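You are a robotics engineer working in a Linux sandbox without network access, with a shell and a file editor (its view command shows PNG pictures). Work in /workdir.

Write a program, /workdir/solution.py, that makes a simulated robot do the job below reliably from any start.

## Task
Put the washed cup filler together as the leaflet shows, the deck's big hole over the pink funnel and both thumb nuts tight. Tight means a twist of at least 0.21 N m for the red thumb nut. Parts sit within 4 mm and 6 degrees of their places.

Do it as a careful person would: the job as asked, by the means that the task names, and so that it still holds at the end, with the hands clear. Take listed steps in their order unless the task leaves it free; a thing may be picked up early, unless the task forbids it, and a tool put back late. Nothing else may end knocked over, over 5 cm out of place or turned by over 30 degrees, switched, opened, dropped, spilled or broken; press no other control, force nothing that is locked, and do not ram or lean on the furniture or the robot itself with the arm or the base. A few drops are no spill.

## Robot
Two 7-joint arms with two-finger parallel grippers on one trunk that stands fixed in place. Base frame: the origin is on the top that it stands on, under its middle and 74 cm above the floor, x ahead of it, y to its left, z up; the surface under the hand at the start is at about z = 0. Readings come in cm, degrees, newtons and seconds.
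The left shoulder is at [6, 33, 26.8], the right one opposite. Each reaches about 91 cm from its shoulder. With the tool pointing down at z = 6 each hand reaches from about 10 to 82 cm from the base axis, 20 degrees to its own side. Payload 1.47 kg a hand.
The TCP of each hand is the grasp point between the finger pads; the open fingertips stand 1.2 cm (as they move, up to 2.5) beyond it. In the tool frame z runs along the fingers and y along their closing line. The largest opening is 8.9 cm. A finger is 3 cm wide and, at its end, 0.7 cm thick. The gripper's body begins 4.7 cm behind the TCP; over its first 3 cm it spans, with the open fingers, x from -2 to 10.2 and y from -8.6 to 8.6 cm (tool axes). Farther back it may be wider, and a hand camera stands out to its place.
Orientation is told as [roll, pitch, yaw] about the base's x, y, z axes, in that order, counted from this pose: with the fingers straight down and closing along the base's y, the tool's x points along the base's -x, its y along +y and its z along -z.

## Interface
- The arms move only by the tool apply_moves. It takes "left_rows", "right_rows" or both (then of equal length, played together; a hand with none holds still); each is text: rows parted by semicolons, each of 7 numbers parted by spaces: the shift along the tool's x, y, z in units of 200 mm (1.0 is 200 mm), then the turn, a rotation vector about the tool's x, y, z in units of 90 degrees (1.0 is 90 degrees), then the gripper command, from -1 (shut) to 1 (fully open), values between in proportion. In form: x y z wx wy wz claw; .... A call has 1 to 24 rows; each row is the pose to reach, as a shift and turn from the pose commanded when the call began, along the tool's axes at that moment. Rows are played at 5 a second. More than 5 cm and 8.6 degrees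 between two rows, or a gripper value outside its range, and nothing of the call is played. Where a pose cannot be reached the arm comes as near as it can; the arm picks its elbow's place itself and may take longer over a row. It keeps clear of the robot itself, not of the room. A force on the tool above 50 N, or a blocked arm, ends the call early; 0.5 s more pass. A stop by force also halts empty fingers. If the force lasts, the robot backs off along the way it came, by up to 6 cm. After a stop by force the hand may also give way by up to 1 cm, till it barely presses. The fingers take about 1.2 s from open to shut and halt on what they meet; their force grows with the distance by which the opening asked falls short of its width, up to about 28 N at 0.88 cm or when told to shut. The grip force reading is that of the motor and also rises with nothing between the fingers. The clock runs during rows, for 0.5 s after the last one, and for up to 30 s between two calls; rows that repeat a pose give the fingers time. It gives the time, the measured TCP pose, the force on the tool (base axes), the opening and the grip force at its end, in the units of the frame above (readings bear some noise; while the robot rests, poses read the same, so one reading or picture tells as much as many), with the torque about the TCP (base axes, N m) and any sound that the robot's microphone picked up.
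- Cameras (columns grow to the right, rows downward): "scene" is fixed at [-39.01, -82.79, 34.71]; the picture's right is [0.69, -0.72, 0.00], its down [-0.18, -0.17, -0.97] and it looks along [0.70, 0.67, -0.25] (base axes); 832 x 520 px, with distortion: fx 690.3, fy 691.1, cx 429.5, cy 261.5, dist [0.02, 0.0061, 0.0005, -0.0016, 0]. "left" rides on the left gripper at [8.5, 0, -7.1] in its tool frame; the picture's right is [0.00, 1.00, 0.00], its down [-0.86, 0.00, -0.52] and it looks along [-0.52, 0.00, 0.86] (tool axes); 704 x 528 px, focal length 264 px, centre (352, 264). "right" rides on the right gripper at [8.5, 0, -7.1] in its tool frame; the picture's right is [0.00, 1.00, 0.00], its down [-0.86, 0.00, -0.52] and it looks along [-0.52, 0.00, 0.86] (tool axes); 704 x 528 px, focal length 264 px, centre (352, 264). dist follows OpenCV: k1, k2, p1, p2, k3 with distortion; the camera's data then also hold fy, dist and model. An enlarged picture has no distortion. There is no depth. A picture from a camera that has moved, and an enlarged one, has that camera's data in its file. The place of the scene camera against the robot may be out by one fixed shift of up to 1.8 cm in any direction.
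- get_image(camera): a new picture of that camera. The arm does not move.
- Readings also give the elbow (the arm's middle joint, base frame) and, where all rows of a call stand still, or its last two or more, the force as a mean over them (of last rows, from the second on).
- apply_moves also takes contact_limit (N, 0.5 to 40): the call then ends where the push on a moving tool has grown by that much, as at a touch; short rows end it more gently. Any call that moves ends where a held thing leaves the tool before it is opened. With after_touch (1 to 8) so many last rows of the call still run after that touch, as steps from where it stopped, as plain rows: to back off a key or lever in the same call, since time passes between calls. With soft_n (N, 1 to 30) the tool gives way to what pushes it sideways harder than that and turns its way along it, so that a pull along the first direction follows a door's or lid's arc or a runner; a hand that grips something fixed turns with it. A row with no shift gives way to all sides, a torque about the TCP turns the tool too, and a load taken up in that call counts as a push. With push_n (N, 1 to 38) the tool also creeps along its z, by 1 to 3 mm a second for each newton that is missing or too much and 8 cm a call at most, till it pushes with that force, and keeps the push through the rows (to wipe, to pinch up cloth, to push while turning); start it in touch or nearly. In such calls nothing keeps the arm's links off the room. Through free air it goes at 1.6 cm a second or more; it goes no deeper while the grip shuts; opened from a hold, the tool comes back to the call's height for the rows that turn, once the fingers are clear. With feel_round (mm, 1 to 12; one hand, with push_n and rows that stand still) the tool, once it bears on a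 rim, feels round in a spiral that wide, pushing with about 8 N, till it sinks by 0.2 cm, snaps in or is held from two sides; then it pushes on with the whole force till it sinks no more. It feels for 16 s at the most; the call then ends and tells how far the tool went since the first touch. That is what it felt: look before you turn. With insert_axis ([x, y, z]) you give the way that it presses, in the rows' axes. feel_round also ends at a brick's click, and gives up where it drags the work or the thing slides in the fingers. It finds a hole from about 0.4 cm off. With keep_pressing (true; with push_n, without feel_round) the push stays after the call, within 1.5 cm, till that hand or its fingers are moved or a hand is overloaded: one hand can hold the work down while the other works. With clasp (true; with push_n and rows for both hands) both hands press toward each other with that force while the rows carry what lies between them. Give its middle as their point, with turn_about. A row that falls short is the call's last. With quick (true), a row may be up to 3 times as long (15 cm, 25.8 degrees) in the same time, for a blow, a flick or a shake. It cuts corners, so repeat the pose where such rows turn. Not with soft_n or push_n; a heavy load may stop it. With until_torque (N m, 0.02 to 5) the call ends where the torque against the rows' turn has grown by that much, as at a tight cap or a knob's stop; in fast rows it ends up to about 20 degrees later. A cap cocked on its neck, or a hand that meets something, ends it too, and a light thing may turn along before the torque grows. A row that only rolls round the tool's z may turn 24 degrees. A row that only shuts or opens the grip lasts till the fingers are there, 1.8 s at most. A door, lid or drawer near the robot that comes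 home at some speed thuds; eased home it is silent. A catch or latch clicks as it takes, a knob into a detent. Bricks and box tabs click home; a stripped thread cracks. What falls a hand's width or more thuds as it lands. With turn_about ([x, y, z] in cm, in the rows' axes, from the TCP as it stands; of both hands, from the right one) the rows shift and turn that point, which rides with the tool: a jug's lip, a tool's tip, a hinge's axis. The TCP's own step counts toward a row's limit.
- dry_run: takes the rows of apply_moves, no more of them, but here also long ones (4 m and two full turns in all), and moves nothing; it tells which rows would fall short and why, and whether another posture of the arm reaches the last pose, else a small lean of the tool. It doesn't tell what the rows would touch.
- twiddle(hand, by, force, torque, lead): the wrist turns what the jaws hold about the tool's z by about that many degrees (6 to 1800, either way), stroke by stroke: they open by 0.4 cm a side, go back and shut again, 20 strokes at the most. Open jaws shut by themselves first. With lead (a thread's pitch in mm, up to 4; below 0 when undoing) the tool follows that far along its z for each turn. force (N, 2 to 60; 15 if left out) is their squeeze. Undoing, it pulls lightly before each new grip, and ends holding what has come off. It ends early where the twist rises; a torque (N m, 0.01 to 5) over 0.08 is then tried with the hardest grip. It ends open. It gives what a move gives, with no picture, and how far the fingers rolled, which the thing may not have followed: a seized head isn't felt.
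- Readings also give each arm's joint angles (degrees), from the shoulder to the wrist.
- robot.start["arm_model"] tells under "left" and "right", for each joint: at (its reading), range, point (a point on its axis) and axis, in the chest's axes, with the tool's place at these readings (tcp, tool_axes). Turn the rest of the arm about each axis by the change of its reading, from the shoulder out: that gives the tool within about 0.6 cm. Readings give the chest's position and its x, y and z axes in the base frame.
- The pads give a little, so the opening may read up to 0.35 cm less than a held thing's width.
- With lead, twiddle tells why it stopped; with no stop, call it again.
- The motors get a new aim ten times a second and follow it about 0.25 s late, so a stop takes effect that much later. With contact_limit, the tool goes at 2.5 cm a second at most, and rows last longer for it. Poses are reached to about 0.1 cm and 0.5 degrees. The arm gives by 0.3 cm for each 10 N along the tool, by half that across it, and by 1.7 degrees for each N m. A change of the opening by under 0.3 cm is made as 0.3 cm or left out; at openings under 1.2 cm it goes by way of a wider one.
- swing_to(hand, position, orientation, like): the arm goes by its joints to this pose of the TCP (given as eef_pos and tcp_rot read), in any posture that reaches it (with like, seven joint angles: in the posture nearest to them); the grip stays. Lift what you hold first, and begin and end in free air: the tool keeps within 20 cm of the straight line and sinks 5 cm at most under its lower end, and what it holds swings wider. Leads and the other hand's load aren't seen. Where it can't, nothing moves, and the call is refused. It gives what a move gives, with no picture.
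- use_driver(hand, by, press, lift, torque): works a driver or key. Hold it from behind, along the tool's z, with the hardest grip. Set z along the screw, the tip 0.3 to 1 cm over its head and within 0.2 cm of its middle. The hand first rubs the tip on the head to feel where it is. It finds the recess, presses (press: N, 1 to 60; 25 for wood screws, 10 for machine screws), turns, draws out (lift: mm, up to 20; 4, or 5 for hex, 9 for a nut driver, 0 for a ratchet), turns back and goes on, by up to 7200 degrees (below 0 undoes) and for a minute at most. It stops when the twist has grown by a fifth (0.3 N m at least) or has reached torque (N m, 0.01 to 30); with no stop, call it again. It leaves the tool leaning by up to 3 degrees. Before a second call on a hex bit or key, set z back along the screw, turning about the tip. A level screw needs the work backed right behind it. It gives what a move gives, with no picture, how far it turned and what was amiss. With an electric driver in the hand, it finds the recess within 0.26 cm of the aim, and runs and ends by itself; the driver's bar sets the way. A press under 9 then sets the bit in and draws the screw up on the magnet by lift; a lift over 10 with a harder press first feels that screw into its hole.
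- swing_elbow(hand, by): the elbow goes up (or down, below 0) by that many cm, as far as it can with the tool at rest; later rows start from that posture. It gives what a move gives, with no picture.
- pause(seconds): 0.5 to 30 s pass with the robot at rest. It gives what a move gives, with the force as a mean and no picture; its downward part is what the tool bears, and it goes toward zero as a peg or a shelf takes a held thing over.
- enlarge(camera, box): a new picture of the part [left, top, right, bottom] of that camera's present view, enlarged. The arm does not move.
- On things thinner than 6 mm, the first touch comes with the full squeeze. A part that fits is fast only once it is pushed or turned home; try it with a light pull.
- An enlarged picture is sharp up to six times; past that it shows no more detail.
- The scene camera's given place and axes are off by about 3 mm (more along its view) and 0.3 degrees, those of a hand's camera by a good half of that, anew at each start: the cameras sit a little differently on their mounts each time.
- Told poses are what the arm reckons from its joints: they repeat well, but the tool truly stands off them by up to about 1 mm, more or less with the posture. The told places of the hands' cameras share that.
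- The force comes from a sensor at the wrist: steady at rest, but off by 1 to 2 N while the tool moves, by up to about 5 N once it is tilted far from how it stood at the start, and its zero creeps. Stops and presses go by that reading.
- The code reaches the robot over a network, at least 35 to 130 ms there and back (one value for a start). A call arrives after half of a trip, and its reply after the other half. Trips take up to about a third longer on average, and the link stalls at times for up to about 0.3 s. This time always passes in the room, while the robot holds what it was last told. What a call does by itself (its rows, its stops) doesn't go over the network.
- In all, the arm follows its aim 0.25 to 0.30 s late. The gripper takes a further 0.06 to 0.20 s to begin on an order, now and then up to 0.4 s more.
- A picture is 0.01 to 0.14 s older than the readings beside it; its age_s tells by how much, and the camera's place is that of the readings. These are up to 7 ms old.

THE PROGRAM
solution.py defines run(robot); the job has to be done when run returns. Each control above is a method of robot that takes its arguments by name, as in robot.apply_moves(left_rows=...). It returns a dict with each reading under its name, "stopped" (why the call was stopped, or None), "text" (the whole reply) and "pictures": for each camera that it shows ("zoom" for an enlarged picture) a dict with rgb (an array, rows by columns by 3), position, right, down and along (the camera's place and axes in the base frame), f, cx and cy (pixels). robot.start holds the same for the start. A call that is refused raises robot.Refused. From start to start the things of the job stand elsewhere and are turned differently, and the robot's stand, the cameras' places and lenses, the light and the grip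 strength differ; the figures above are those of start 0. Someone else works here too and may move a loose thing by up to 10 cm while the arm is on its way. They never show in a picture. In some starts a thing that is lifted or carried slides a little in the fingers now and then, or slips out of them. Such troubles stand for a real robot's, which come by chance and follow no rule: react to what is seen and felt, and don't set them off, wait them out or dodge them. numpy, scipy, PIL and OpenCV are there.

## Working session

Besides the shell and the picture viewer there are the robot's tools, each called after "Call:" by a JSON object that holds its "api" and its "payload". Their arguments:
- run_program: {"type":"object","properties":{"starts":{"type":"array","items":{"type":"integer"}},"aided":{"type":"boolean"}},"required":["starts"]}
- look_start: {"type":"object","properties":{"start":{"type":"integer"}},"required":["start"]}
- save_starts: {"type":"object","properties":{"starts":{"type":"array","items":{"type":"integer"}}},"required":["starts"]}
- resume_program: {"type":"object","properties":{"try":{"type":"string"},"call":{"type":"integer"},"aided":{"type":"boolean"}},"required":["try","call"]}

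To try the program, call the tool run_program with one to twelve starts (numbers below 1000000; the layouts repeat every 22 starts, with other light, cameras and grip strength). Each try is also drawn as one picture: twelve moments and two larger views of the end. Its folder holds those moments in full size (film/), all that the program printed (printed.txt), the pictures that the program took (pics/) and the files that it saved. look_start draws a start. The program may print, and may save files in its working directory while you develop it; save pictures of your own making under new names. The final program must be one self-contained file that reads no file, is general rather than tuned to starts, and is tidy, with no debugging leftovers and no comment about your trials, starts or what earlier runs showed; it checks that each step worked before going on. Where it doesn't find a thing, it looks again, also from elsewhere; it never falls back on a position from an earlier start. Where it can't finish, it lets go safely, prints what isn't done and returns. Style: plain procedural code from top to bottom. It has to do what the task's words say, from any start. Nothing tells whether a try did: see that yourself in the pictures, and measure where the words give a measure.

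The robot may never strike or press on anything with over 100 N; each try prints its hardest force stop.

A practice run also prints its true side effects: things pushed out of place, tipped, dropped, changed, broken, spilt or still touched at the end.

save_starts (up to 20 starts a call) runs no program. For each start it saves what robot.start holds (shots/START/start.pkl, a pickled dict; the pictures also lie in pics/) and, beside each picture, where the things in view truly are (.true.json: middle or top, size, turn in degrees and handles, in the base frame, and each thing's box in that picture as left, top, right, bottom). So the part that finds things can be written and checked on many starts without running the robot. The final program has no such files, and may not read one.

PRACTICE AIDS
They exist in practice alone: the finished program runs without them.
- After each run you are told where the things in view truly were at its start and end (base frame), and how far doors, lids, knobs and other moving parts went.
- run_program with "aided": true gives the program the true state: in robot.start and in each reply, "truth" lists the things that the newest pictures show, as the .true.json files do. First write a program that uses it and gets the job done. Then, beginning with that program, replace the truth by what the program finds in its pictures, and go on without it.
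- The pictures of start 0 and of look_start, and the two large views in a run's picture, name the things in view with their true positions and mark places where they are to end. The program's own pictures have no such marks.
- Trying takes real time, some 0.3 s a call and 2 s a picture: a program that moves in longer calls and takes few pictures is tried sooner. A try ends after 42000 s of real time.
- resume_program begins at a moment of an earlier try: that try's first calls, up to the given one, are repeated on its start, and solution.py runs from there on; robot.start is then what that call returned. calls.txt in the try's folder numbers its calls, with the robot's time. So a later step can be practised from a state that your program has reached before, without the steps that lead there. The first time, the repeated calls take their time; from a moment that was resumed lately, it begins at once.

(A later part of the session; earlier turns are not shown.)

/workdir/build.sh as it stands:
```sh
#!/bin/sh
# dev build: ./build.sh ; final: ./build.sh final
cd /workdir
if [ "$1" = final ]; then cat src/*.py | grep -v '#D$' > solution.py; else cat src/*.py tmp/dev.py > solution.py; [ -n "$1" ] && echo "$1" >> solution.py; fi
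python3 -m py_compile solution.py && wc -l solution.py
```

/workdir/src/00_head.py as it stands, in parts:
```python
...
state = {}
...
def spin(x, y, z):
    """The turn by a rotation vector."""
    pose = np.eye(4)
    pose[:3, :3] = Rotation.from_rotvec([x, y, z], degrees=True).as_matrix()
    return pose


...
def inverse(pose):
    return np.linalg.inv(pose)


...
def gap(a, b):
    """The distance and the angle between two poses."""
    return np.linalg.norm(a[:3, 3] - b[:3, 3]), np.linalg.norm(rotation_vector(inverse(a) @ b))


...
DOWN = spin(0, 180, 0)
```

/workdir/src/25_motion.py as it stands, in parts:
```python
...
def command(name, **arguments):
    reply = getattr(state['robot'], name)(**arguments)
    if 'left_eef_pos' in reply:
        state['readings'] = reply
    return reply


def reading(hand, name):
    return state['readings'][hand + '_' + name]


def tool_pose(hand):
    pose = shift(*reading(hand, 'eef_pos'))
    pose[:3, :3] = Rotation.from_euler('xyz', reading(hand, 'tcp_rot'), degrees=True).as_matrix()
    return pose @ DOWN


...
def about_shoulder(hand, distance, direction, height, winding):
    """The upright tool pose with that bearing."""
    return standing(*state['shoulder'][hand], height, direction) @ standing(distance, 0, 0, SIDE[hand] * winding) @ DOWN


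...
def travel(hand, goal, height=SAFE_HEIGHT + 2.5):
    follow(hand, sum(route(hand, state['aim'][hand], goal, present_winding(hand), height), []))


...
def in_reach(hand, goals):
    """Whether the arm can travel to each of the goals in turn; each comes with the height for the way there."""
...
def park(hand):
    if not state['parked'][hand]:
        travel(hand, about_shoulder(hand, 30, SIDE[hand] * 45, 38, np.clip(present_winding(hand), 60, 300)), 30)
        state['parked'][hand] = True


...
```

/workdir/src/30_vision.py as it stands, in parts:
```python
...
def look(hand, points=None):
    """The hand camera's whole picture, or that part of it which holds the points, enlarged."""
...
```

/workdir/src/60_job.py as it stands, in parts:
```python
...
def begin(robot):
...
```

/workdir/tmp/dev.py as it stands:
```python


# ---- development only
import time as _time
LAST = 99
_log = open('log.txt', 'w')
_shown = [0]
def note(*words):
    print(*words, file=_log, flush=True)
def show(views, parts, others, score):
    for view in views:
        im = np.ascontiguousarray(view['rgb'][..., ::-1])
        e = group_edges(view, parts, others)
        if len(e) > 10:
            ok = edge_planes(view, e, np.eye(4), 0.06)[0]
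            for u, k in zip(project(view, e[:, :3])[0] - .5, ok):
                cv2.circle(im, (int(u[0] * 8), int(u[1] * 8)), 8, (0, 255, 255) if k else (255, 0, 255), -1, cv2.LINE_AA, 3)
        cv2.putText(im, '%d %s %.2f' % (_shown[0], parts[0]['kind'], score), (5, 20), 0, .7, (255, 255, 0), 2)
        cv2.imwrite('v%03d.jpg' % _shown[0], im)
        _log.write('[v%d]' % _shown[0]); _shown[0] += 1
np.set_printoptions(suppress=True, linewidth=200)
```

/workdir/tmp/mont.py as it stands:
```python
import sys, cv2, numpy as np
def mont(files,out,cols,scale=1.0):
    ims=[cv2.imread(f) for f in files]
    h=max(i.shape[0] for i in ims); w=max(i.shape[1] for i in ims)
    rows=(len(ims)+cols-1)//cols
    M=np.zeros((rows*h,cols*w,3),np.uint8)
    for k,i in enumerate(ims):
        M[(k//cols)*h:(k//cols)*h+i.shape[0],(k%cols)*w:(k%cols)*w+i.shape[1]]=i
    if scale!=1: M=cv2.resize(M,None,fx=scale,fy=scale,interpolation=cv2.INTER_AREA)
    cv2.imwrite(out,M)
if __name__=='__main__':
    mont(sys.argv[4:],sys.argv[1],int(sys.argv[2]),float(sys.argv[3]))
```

```bash
cd /workdir && ls -la --time-style=full-iso runs/014_start1/log.txt runs/014_start1/v00[01].jpg runs/014_start1/v103.jpg runs/014_start10/v000.jpg runs/014_start10/log.txt; sed -n '/^== deck/,$p' runs/014_start10/log.txt | cut -c1-260 | grep -v -e 'lifted' -e 'released' | head -90; cd runs/014_start1;  python3 ../../tmp/mont.py ../../tmp/m1.png 3 0.9 v044.jpg v045.jpg v046.jpg v049.jpg v055.jpg v057.jpg
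```

```text
-rw-r--r-- 1 agent agent  11260 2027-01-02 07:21:23.487064298 +0000 runs/014_start1/log.txt
-rw-r--r-- 1 agent agent 122539 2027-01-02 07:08:49.854067159 +0000 runs/014_start1/v000.jpg
-rw-r--r-- 1 agent agent 129775 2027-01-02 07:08:51.105124444 +0000 runs/014_start1/v001.jpg
-rw-r--r-- 1 agent agent 142921 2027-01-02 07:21:14.907981090 +0000 runs/014_start1/v103.jpg
-rw-r--r-- 1 agent agent  20313 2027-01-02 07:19:30.548723690 +0000 runs/014_start10/log.txt
-rw-r--r-- 1 agent agent  95228 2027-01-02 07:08:50.492205780 +0000 runs/014_start10/v000.jpg
== deck 173
grasp right cost 3.1 lean 0 pick [ 43.  73. 239.] put [ 33.  37. 256.] yaw 140
[v48]   before grasp [18.62  8.05  0.02] moved [0.17 0.09] fit 0.86
   width 1.93 28.2 [-0.1, 0.2, -0.1]
[v49]   in hand [-0.03  0.06 -0.02] [ 0.1 -0.2 -1.2] fit 0.91
[v50]   assembly [ 32.68 -13.09   0.05] 0.52 fit 0.52
[v51]   in hand [-0.   -0.    0.01] [-0.   0.  -0.1] fit 0.92
   inserted, left [0.08 0.06 0.02] [0.1, 0.1, 0.6] [0.0, -0.02, -0.02]
[v52]   check [0.05 0.05 0.03] [ 0.1 -0.   0. ] fit 0.89
== cup wheel 206
grasp right cost 2.6 lean 0 pick [ 59.  46. 268.] put [ 33.  37. 266.] yaw 131
[v53]   before grasp [46.94  8.98  0.02] moved [0.22 0.11] fit 0.86
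   width 2.97 28.3 [-0.1, -0.4, 0.4]
[v54]   in hand [ 0.14  0.06 -0.01] [-0.1  0.2  0.3] fit 0.91
[v55]   assembly [ 32.7  -13.07   0.06] 0.33 fit 0.71
[v56]   in hand [ 0. -0.  0.] [-0.  0. -0.] fit 0.86
   inserted, left [0.09 0.02 0.02] [-0.9, -0.7, 4.0] [-0.04, 0.09, 0.0]
[v57]   check [0.09 0.03 0.01] [ 0.1 -0.  -0.4] fit 0.86
== tube 236
grasp right cost 1.6 lean 0 pick [ 24.  -3. 267.] put [ 38.  32. 252.] yaw 140
[v58]   before grasp [ 30.06 -34.3   -0.01] moved [0.13 0.  ] fit 0.98
   stopped: stopped in row 9 (right hand): the force on the tool changed by as much as was asked; the commanded pose now lies on the row's line, as far along as the tool got [-0.6, 0.4, 1.3]
TROUBLE the hand touched something on its way to the tube
== tube 245
grasp right cost 1.6 lean 0 pick [ 24.  -3. 267.] put [ 38.  32. 252.] yaw 140
[v59]   before grasp [ 31.69 -35.56  -0.02] moved [2.06 0.  ] fit 0.11
[v60]   tube [ 35.3 -35.1] likely 0.77 fit 0.99
TROUBLE the tube was no longer where it had been seen
== tube 247
grasp right cost 1.7 lean 0 pick [ 25. -19. 261.] put [ 38.  32. 252.] yaw 140
[v61]   before grasp [ 29.4  -41.19   0.02] moved [0.1 0. ] fit 0.97
   width 4.27 27.0 [0.0, -0.1, 0.1]
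[v62]   in hand [-0.02  0.06 -0.03] [ 0.2 -0.4  0.2] fit 0.91
[v63]   assembly [ 32.73 -13.06   0.08] 0.53 fit 0.69
[v64]   in hand [-0.  0.  0.] [ 0.  0. -0.] fit 0.90
   local [-0.04 -0.    0.01] fit 0.79
[v65]   inserted, left [-0.01 -0.04  0.45] [-0.1, 0.1, -0.3] [-0.01, 0.0, 0.01]
[v66]   check [ 0.01 -0.03 -0.06] [ 0.2 -0.2  0. ] fit 0.97
== tube 270
grasp right cost 3.6 lean -10 pick [ 24.  17. 297.] put [ 38.  39. 299.] yaw 100
[v67]   before grasp [ 28.85 -25.93   0.02] moved [0.1 0. ] fit 0.99
   width 4.27 27.1 [-0.2, -0.2, -0.3]
[v68]   in hand [-0.03  0.05  0.05] [-0.  -0.2  1.1] fit 0.97
[v69]   assembly [ 32.71 -13.04   0.09] 0.22 fit 0.78
[v70]   in hand [-0.01  0.    0.02] [-0.1 -0.   0. ] fit 0.90
   local [-0.02 -0.02 -0.01] fit 0.76
[v71]   inserted, left [0.02 0.02 0.51] [-0.1, -0.6, -0.5] [0.1, -0.02, 0.0]
[v72]   check [ 0.05  0.02 -0.06] [ 0.2 -0.1 -0. ] fit 0.99
== tube 294
   dry run: [array([ 68., -80., 140.]), array([ 48., -60., 230.])] 13 left hand would fall short: row 7 (row 7: the arm would meet the other arm; short by 1.0 cm and 0.0 degrees; another posture of the arm reaches the last pose)
grasp left cost 6.1 lean 26 pick [ 68. -80. 130.] put [ 48. -60. 230.] yaw 170
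[v73]   before grasp [ 17.47 -34.42   0.01] moved [0.05 0.  ] fit 1.00
   width 0.0 22.2 [-0.5, -0.7, -0.7]
   reckon 2.34 0.0
TROUBLE the left arm did not get where it was sent (out of reach)
== tube 316
   dry run: [array([ 68., -80., 140.]), array([ 48., -60., 230.])] 10 left hand would fall short: row 4 (row 4: the arm would meet the robot's body; short by 3.7 cm and 0.0 degrees; another posture of the arm reaches the last pose)
   dry run: [array([ 68., -80., 130.]), array([ 48., -60., 230.])] 9 left hand would fall short: row 3 (row 3: the arm would meet the robot's body; short by 2.3 cm and 0.0 degrees; another posture of the arm reaches the last pose)
   dry run: [array([ 68., -80., 130.]), array([ 48., -60., 220.])] 10 left hand would fall short: row 4 (row 4: the arm would meet the other arm; short by 3.9 cm and 0.0 degrees; another posture of the arm reaches the last pose)
   dry run: [array([ 68., -80., 210.]), array([ 48., -60., 220.])] 12 left hand would fall short: row 3, 4, 5, 6, 7, 8 (row 3: the arm would meet the other arm; short by 1.7 cm and 14.0 degrees; another posture of the arm reaches the last pose)
   dry run: [array([ 68., -80., 300.]), array([ 48., -59., 219.])] 13 left hand would fall short: row 7, 8 (row 7: the arm would meet the other arm; short by 20.4 cm and 0.0 degrees; another posture of the arm reaches the last pose)
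   dry run: [array([ 12., -10., 220.]), array([34., 46., 57.])] 13 right hand would fall short: row 9, 10, 11, 12, 13 (row 9: joint 2, 7 at its end (1 is at the shoulder); short by 2.0 cm and 77.0 degrees; another posture of the arm reaches the last pose)
   dry run: [array([ 68., -80., 120.]), array([ 48., -60., 230.])] 14 left hand would fall short: row 7 (row 7: the arm would meet the robot's body; short by 1.0 cm and 0.0 degrees; another posture of the arm reaches the last pose)
   dry run: [array([ 68., -80., 140.]), array([ 48., -60., 220.])] 14 left hand would fall short: row 7, 8 (row 7: the arm would meet the other arm; short by 21.7 cm and 0.0 degrees; another posture of the arm reaches the last pose)
   dry run: [array([ 68., -80., 200.]), array([ 48., -60., 220.])] 13 left hand would fall short: row 7, 8 (row 7: the arm would meet the other arm; short by 20.7 cm and 0.0 degrees; another posture of the arm reaches the last pose)
   dry run: [array([ 68., -80., 120.]), array([ 48., -59.,  39.])] 13 left hand would fall short: row 7, 8, 13 (row 7: the arm would meet the other arm; short by 20.4 cm and 0.0 degrees; another posture of the arm reaches the last pose)
   dry run: [array([ 68., -80., 130.]), array([ 48., -60., 220.])] 13 left hand would fall short: row 6, 7, 8, 9 (row 6: the arm would meet the other arm; short by 1.5 cm and 1.0 degrees; another posture of the arm reaches the last pose)
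   dry run: [array([ 68., -80., 310.]), array([ 48., -59., 219.])] 13 left hand would fall short: row 6, 7, 8 (row 6: the arm would meet the other arm; short by 1.4 cm and 1.0 degrees; another posture of the arm reaches the last pose)
   dry run: [array([ 12.,  -4., 136.]), array([34., 46., 57.])] 14 right hand would fall short: row 6, 7, 8, 9, 10, 11, 12, 13, 14 (row 6: the arm would meet the robot's body; short by 2.2 cm and 109.0 degrees; another posture of the arm reaches the last pose)
   dry run: [array([ 68., -80., 120.]), array([ 48., -60., 220.])] 13 left hand would fall short: row 7 (row 7: the arm would meet the other arm; short by 2.0 cm and 0.0 degrees; another posture of the arm reaches the last pose)
   dry run: [array([ 12.,  -5., 155.]), array([34., 46., 57.])] 13 right hand would fall short: row 6, 7, 8, 9, 10, 11, 12, 13 (row 6: joint 2, 7 at its end (1 is at the shoulder); short by 1.7 cm and 93.0 degrees; another posture of the arm reaches the last p
   dry run: [array([ 12.,  -6., 164.]), array([34., 46., 57.])] 14 right hand would fall short: row 10, 11, 12, 13, 14 (row 10: the arm would meet the robot's body; short by 1.7 cm and 98.0 degrees; another posture of the arm reaches the last pose)
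   dry run: [array([ 12., -10., 230.]), array([34., 46., 57.])] 14 right hand would fall short: row 11, 12, 13, 14 (row 11: the arm would meet the robot's body; short by 2.7 cm and 90.0 degrees; another posture of the arm reaches the last pose)
grasp right cost 7.8 lean 26 pick [ 12.  -4. 316.] put [ 34.  46. 237.] yaw 170
[v74]   before grasp [ 17.45 -34.42   0.  ] moved [0.03 0.  ] fit 1.00
   stopped: stopped in row 1 (right hand): the held thing left the tool; the commanded pose is now the measured one [0.1, -0.2, 1.9]
   width 0.0 21.7 [0.1, -0.2, 1.9]
TROUBLE the fingers missed the tube
== tube 345
   dry run: [array([ 68., -80., 140.]), array([ 48., -60., 230.])] 13 left hand would fall short: row 7 (row 7: the arm would meet the robot's body; short by 4.6 cm and 0.0 degrees; another posture of the arm reaches the last pose)
   dry run: [array([ 68., -80., 130.]), array([ 48., -60., 230.])] 13 left hand would fall short: row 7 (row 7: the arm would meet the robot's body; short by 3.0 cm and 0.0 degrees; another posture of the arm reaches the last pose)
   dry run: [array([ 12., -10., 220.]), array([34., 46., 57.])] 13 right hand would fall short: row 9, 10, 11, 12, 13 (row 9: the arm would meet the robot's body; short by 2.7 cm and 115.0 degrees; another posture of the arm reaches the last pose)
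   dry run: [array([ 68., -80., 130.]), array([ 48., -60., 220.])] 13 left hand would fall short: row 7 (row 7: the arm would meet the robot's body; short by 4.2 cm and 0.0 degrees; another posture of the arm reaches the last pose)
   dry run: [array([ 12.,  -4., 136.]), array([34., 46., 57.])] 14 right hand would fall short: row 6, 7, 8, 9, 10, 11, 12, 13, 14 (row 6: the arm would meet the robot's body; short by 2.2 cm and 109.0 degrees; another posture of the arm reaches the last pose)
   dry run: [array([ 12.,  -5., 155.]), array([34., 46., 57.])] 13 right hand would fall short: row 6, 7, 8, 9, 10, 11, 12, 13 (row 6: joint 2, 7 at its end (1 is at the shoulder); short by 1.6 cm and 93.0 degrees; another posture of the arm reaches the last p
   dry run: [array([ 68., -80., 300.]), array([ 48., -59., 219.])] 13 left hand would fall short: row 7, 8 (row 7: the arm would meet the other arm; short by 19.7 cm and 0.0 degrees; another posture of the arm reaches the last pose)
   dry run: [array([ 68., -80., 210.]), array([ 48., -60., 220.])] 13 left hand would fall short: row 7, 8 (row 7: the arm would meet the other arm; short by 19.2 cm and 0.0 degrees; another posture of the arm reaches the last pose)
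   dry run: [array([ 12.,  -4., 316.]), array([ 34.,  46., 237.])] 14 right hand would fall short: row 7 (row 7: the arm would meet the robot's body; short by 1.3 cm and 0.0 degrees; another posture of the arm reaches the last pose)
   dry run: [array([ 68., -80., 120.]), array([ 48., -60., 230.])] 14 left hand would fall short: row 7 (row 7: the arm would meet the robot's body; short by 1.3 cm and 0.0 degrees; another posture of the arm reaches the last pose)
   dry run: [array([ 12.,  -6., 164.]), array([34., 46., 57.])] 14 right hand would fall short: row 9, 10, 11, 12, 13, 14 (row 9: the arm would meet the robot's body; short by 0.4 cm and 134.0 degrees; another posture of the arm reaches the last pose)
```

View /workdir/tmp/m1.png

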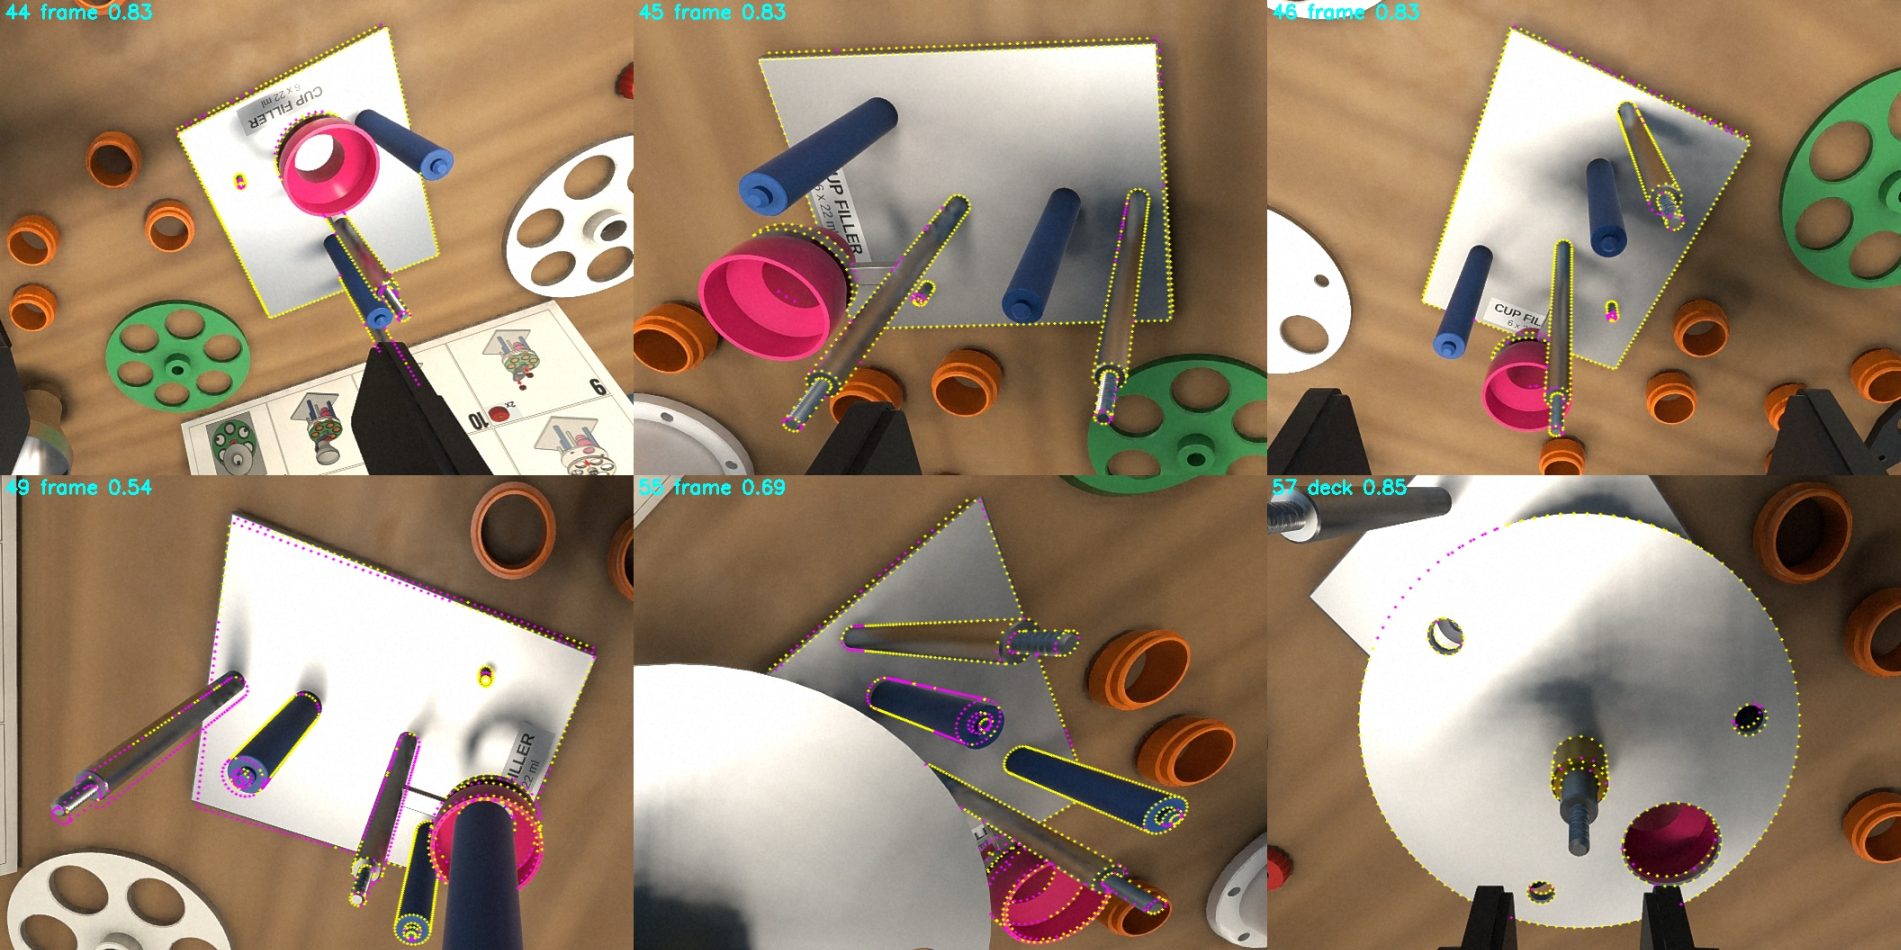

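```bash
cd /workdir && cat > tmp/main.py <<'E'
def run(robot):
    begin(robot)
    hand='right'
    park('left')
    def J(t): print(t,reading(hand,'joint angles'),reading(hand,'elbow'),round(state['readings']['time'],1),np.round(gap(tool_pose(hand),state['aim'][hand]),2))
    for r in (34,48):
        travel(hand,about_shoulder(hand,60,70,30,180)); travel(hand,about_shoulder(hand,r,10,27,180)); J('before')
        t=_time.time(); q=command('swing_elbow',hand=hand,by=20); J('elbow up'); print(q['stopped'],q['text'][:150],_time.time()-t)
        travel(hand,about_shoulder(hand,24,0,27,180)); J('in')
    travel(hand,about_shoulder(hand,34,0,27,180)); command('swing_elbow',hand=hand,by=20); J('x')
    t=_time.time(); n=0
    for lean in (0,-10,-18,-26,-34):
        out=[]
        for w in (40,60,90,120,150,180):
            best=None
            for r in (24,22,20,18,16,14,13,12,11,10):
                g=about_shoulder(hand,r,0,3.6,w)@inverse(DOWN)@spin(0,lean if w>90 else -lean,0)@DOWN
                n+=1
                if in_reach(hand,[(g,24.5)]): best=r
                else: break
            out.append((w,best))
        print(lean,out)
    print('dry',(_time.time()-t)/n)
    t=_time.time(); look(hand); print('look',_time.time()-t)
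    t=_time.time(); command('get_image',camera=hand); print('get',_time.time()-t)
    t=_time.time(); command('pause',seconds=5); print('pause5',_time.time()-t)
E
./build.sh "$(cat tmp/main.py)"
```

```text
1076 solution.py
```

Call:
{"api": "run_program", "payload": {"starts": [0]}}

```text
start 0: the program ran to its end; ended at 57 s after 222 calls; force stops 0; side effects: none; picture: runs/015_start0/film.png
truly, at the start (base frame, cm): filler frame middle [29.4, -13.0, 9.9], turned -90.0 degrees; filler funnel middle [49.1, 25.9, 2.6], turned -72.0 degrees; filler leg middle [18.1, 25.9, 7.2], turned -107.0 degrees; filler leg middle [22.3, 24.6, 7.2], turned -107.0 degrees; filler leg middle [26.5, 23.3, 7.2], turned -107.0 degrees; filler deck middle [24.3, 8.5, 1.3], turned -50.0 degrees; cup wheel middle [43.0, 9.0, 1.1], turned -78.0 degrees; portion tube middle [17.3, -31.9, 1.4], turned -117.0 degrees; portion tube middle [20.1, -41.8, 1.4], turned -96.0 degrees; portion tube middle [24.5, -27.5, 1.4], turned -82.0 degrees; portion tube middle [25.7, -35.3, 1.4], turned -95.0 degrees; portion tube middle [27.7, -41.8, 1.4], turned -90.0 degrees; cover wheel middle [41.0, -32.6, 1.0], turned -65.0 degrees; hopper bridge middle [24.1, -51.3, 0.5], turned -72.0 degrees; filler hopper middle [44.1, -49.6, 4.9], turned -94.0 degrees; red thumb nut middle [38.3, 21.7, 0.8], turned 92.0 degrees
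truly, at the end (base frame, cm): filler frame middle [29.4, -13.0, 9.9], turned -90.0 degrees; filler funnel middle [49.1, 25.9, 2.6], turned -72.0 degrees; filler leg middle [18.1, 25.9, 7.2], turned -107.0 degrees; filler leg middle [22.3, 24.6, 7.2], turned -107.0 degrees; filler leg middle [26.5, 23.3, 7.2], turned -107.0 degrees; filler deck middle [24.3, 8.5, 1.3], turned -50.0 degrees; cup wheel middle [43.0, 9.0, 1.1], turned -78.0 degrees; portion tube middle [12.8, -24.7, 1.4], turned -109.0 degrees; portion tube middle [17.3, -31.9, 1.4], turned -117.0 degrees; portion tube middle [20.1, -41.8, 1.4], turned -96.0 degrees; portion tube middle [24.5, -27.5, 1.4], turned -82.0 degrees; portion tube middle [25.7, -35.3, 1.4], turned -95.0 degrees; portion tube middle [27.7, -41.8, 1.4], turned -90.0 degrees; cover wheel middle [41.0, -32.6, 1.0], turned -65.0 degrees; hopper bridge middle [24.1, -51.3, 0.5], turned -72.0 degrees; filler hopper middle [44.1, -49.6, 4.9], turned -94.0 degrees
before [63.2, -38.5, -42.0, 134.3, -25.1, 77.5, 24.0] [2.29, -48.11, 52.19] 13.5 [0.02 0.15]
elbow up [36.1, -29.1, -21.7, 135.2, -10.8, 72.5, 10.3] [-0.91, -40.41, 54.79] 14.8 [0.03 0.12]
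None time: 14.8
left_eef_pos: [27.2, 54.2, 38.0]
left_tcp_rot: [0.0, -0.2, 105.0]
left_force: [0.1, 0.1, -0.1]
left_wrist_torque: [-0.03, 0.01, 0.0]
left_g 0.7753558158874512
in [25.9, -52.0, -18.1, 148.4, -14.3, 82.4, 16.3] [-11.28, -43.19, 48.8] 16.5 [0.04 0.06]
before [30.3, 0.7, -20.5, 109.4, 0.6, 69.8, -0.5] [11.49, -31.9, 55.99] 26.1 [0.07 0.21]
elbow up [30.3, 0.7, -20.5, 109.4, 0.5, 69.8, -0.4] [11.49, -31.9, 55.99] 27.0 [0.08 0.21]
None time: 27.0
left_eef_pos: [27.22, 54.18, 37.99]
left_tcp_rot: [0.0, -0.2, 105.0]
left_force: [0.2, 0.2, -0.2]
left_wrist_torque: [-0.04, 0.02, -0.01]
l 0.5632197856903076
in [24.3, -51.5, -17.0, 148.6, -13.5, 82.1, 15.4] [-11.39, -42.5, 48.99] 29.5 [0.05 0.15]
x [14.8, -27.3, -12.3, 135.2, -6.1, 71.7, 5.7] [-2.33, -36.28, 55.2] 32.4 [0.06 0.13]
0 [(40, 18), (60, 18), (90, 18), (120, 18), (150, 18), (180, 18)]
-10 [(40, 14), (60, 16), (90, 18), (120, 16), (150, 14), (180, 13)]
-18 [(40, 13), (60, 14), (90, 18), (120, 14), (150, 12), (180, 10)]
-26 [(40, 13), (60, 14), (90, 18), (120, 14), (150, 12), (180, 10)]
-34 [(40, 13), (60, 14), (90, 16), (120, 14), (150, 12), (180, 10)]
dry 0.16953341089762175
look 0.8678596019744873
get 0.5283007621765137
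pause5 3.150747060775757
```

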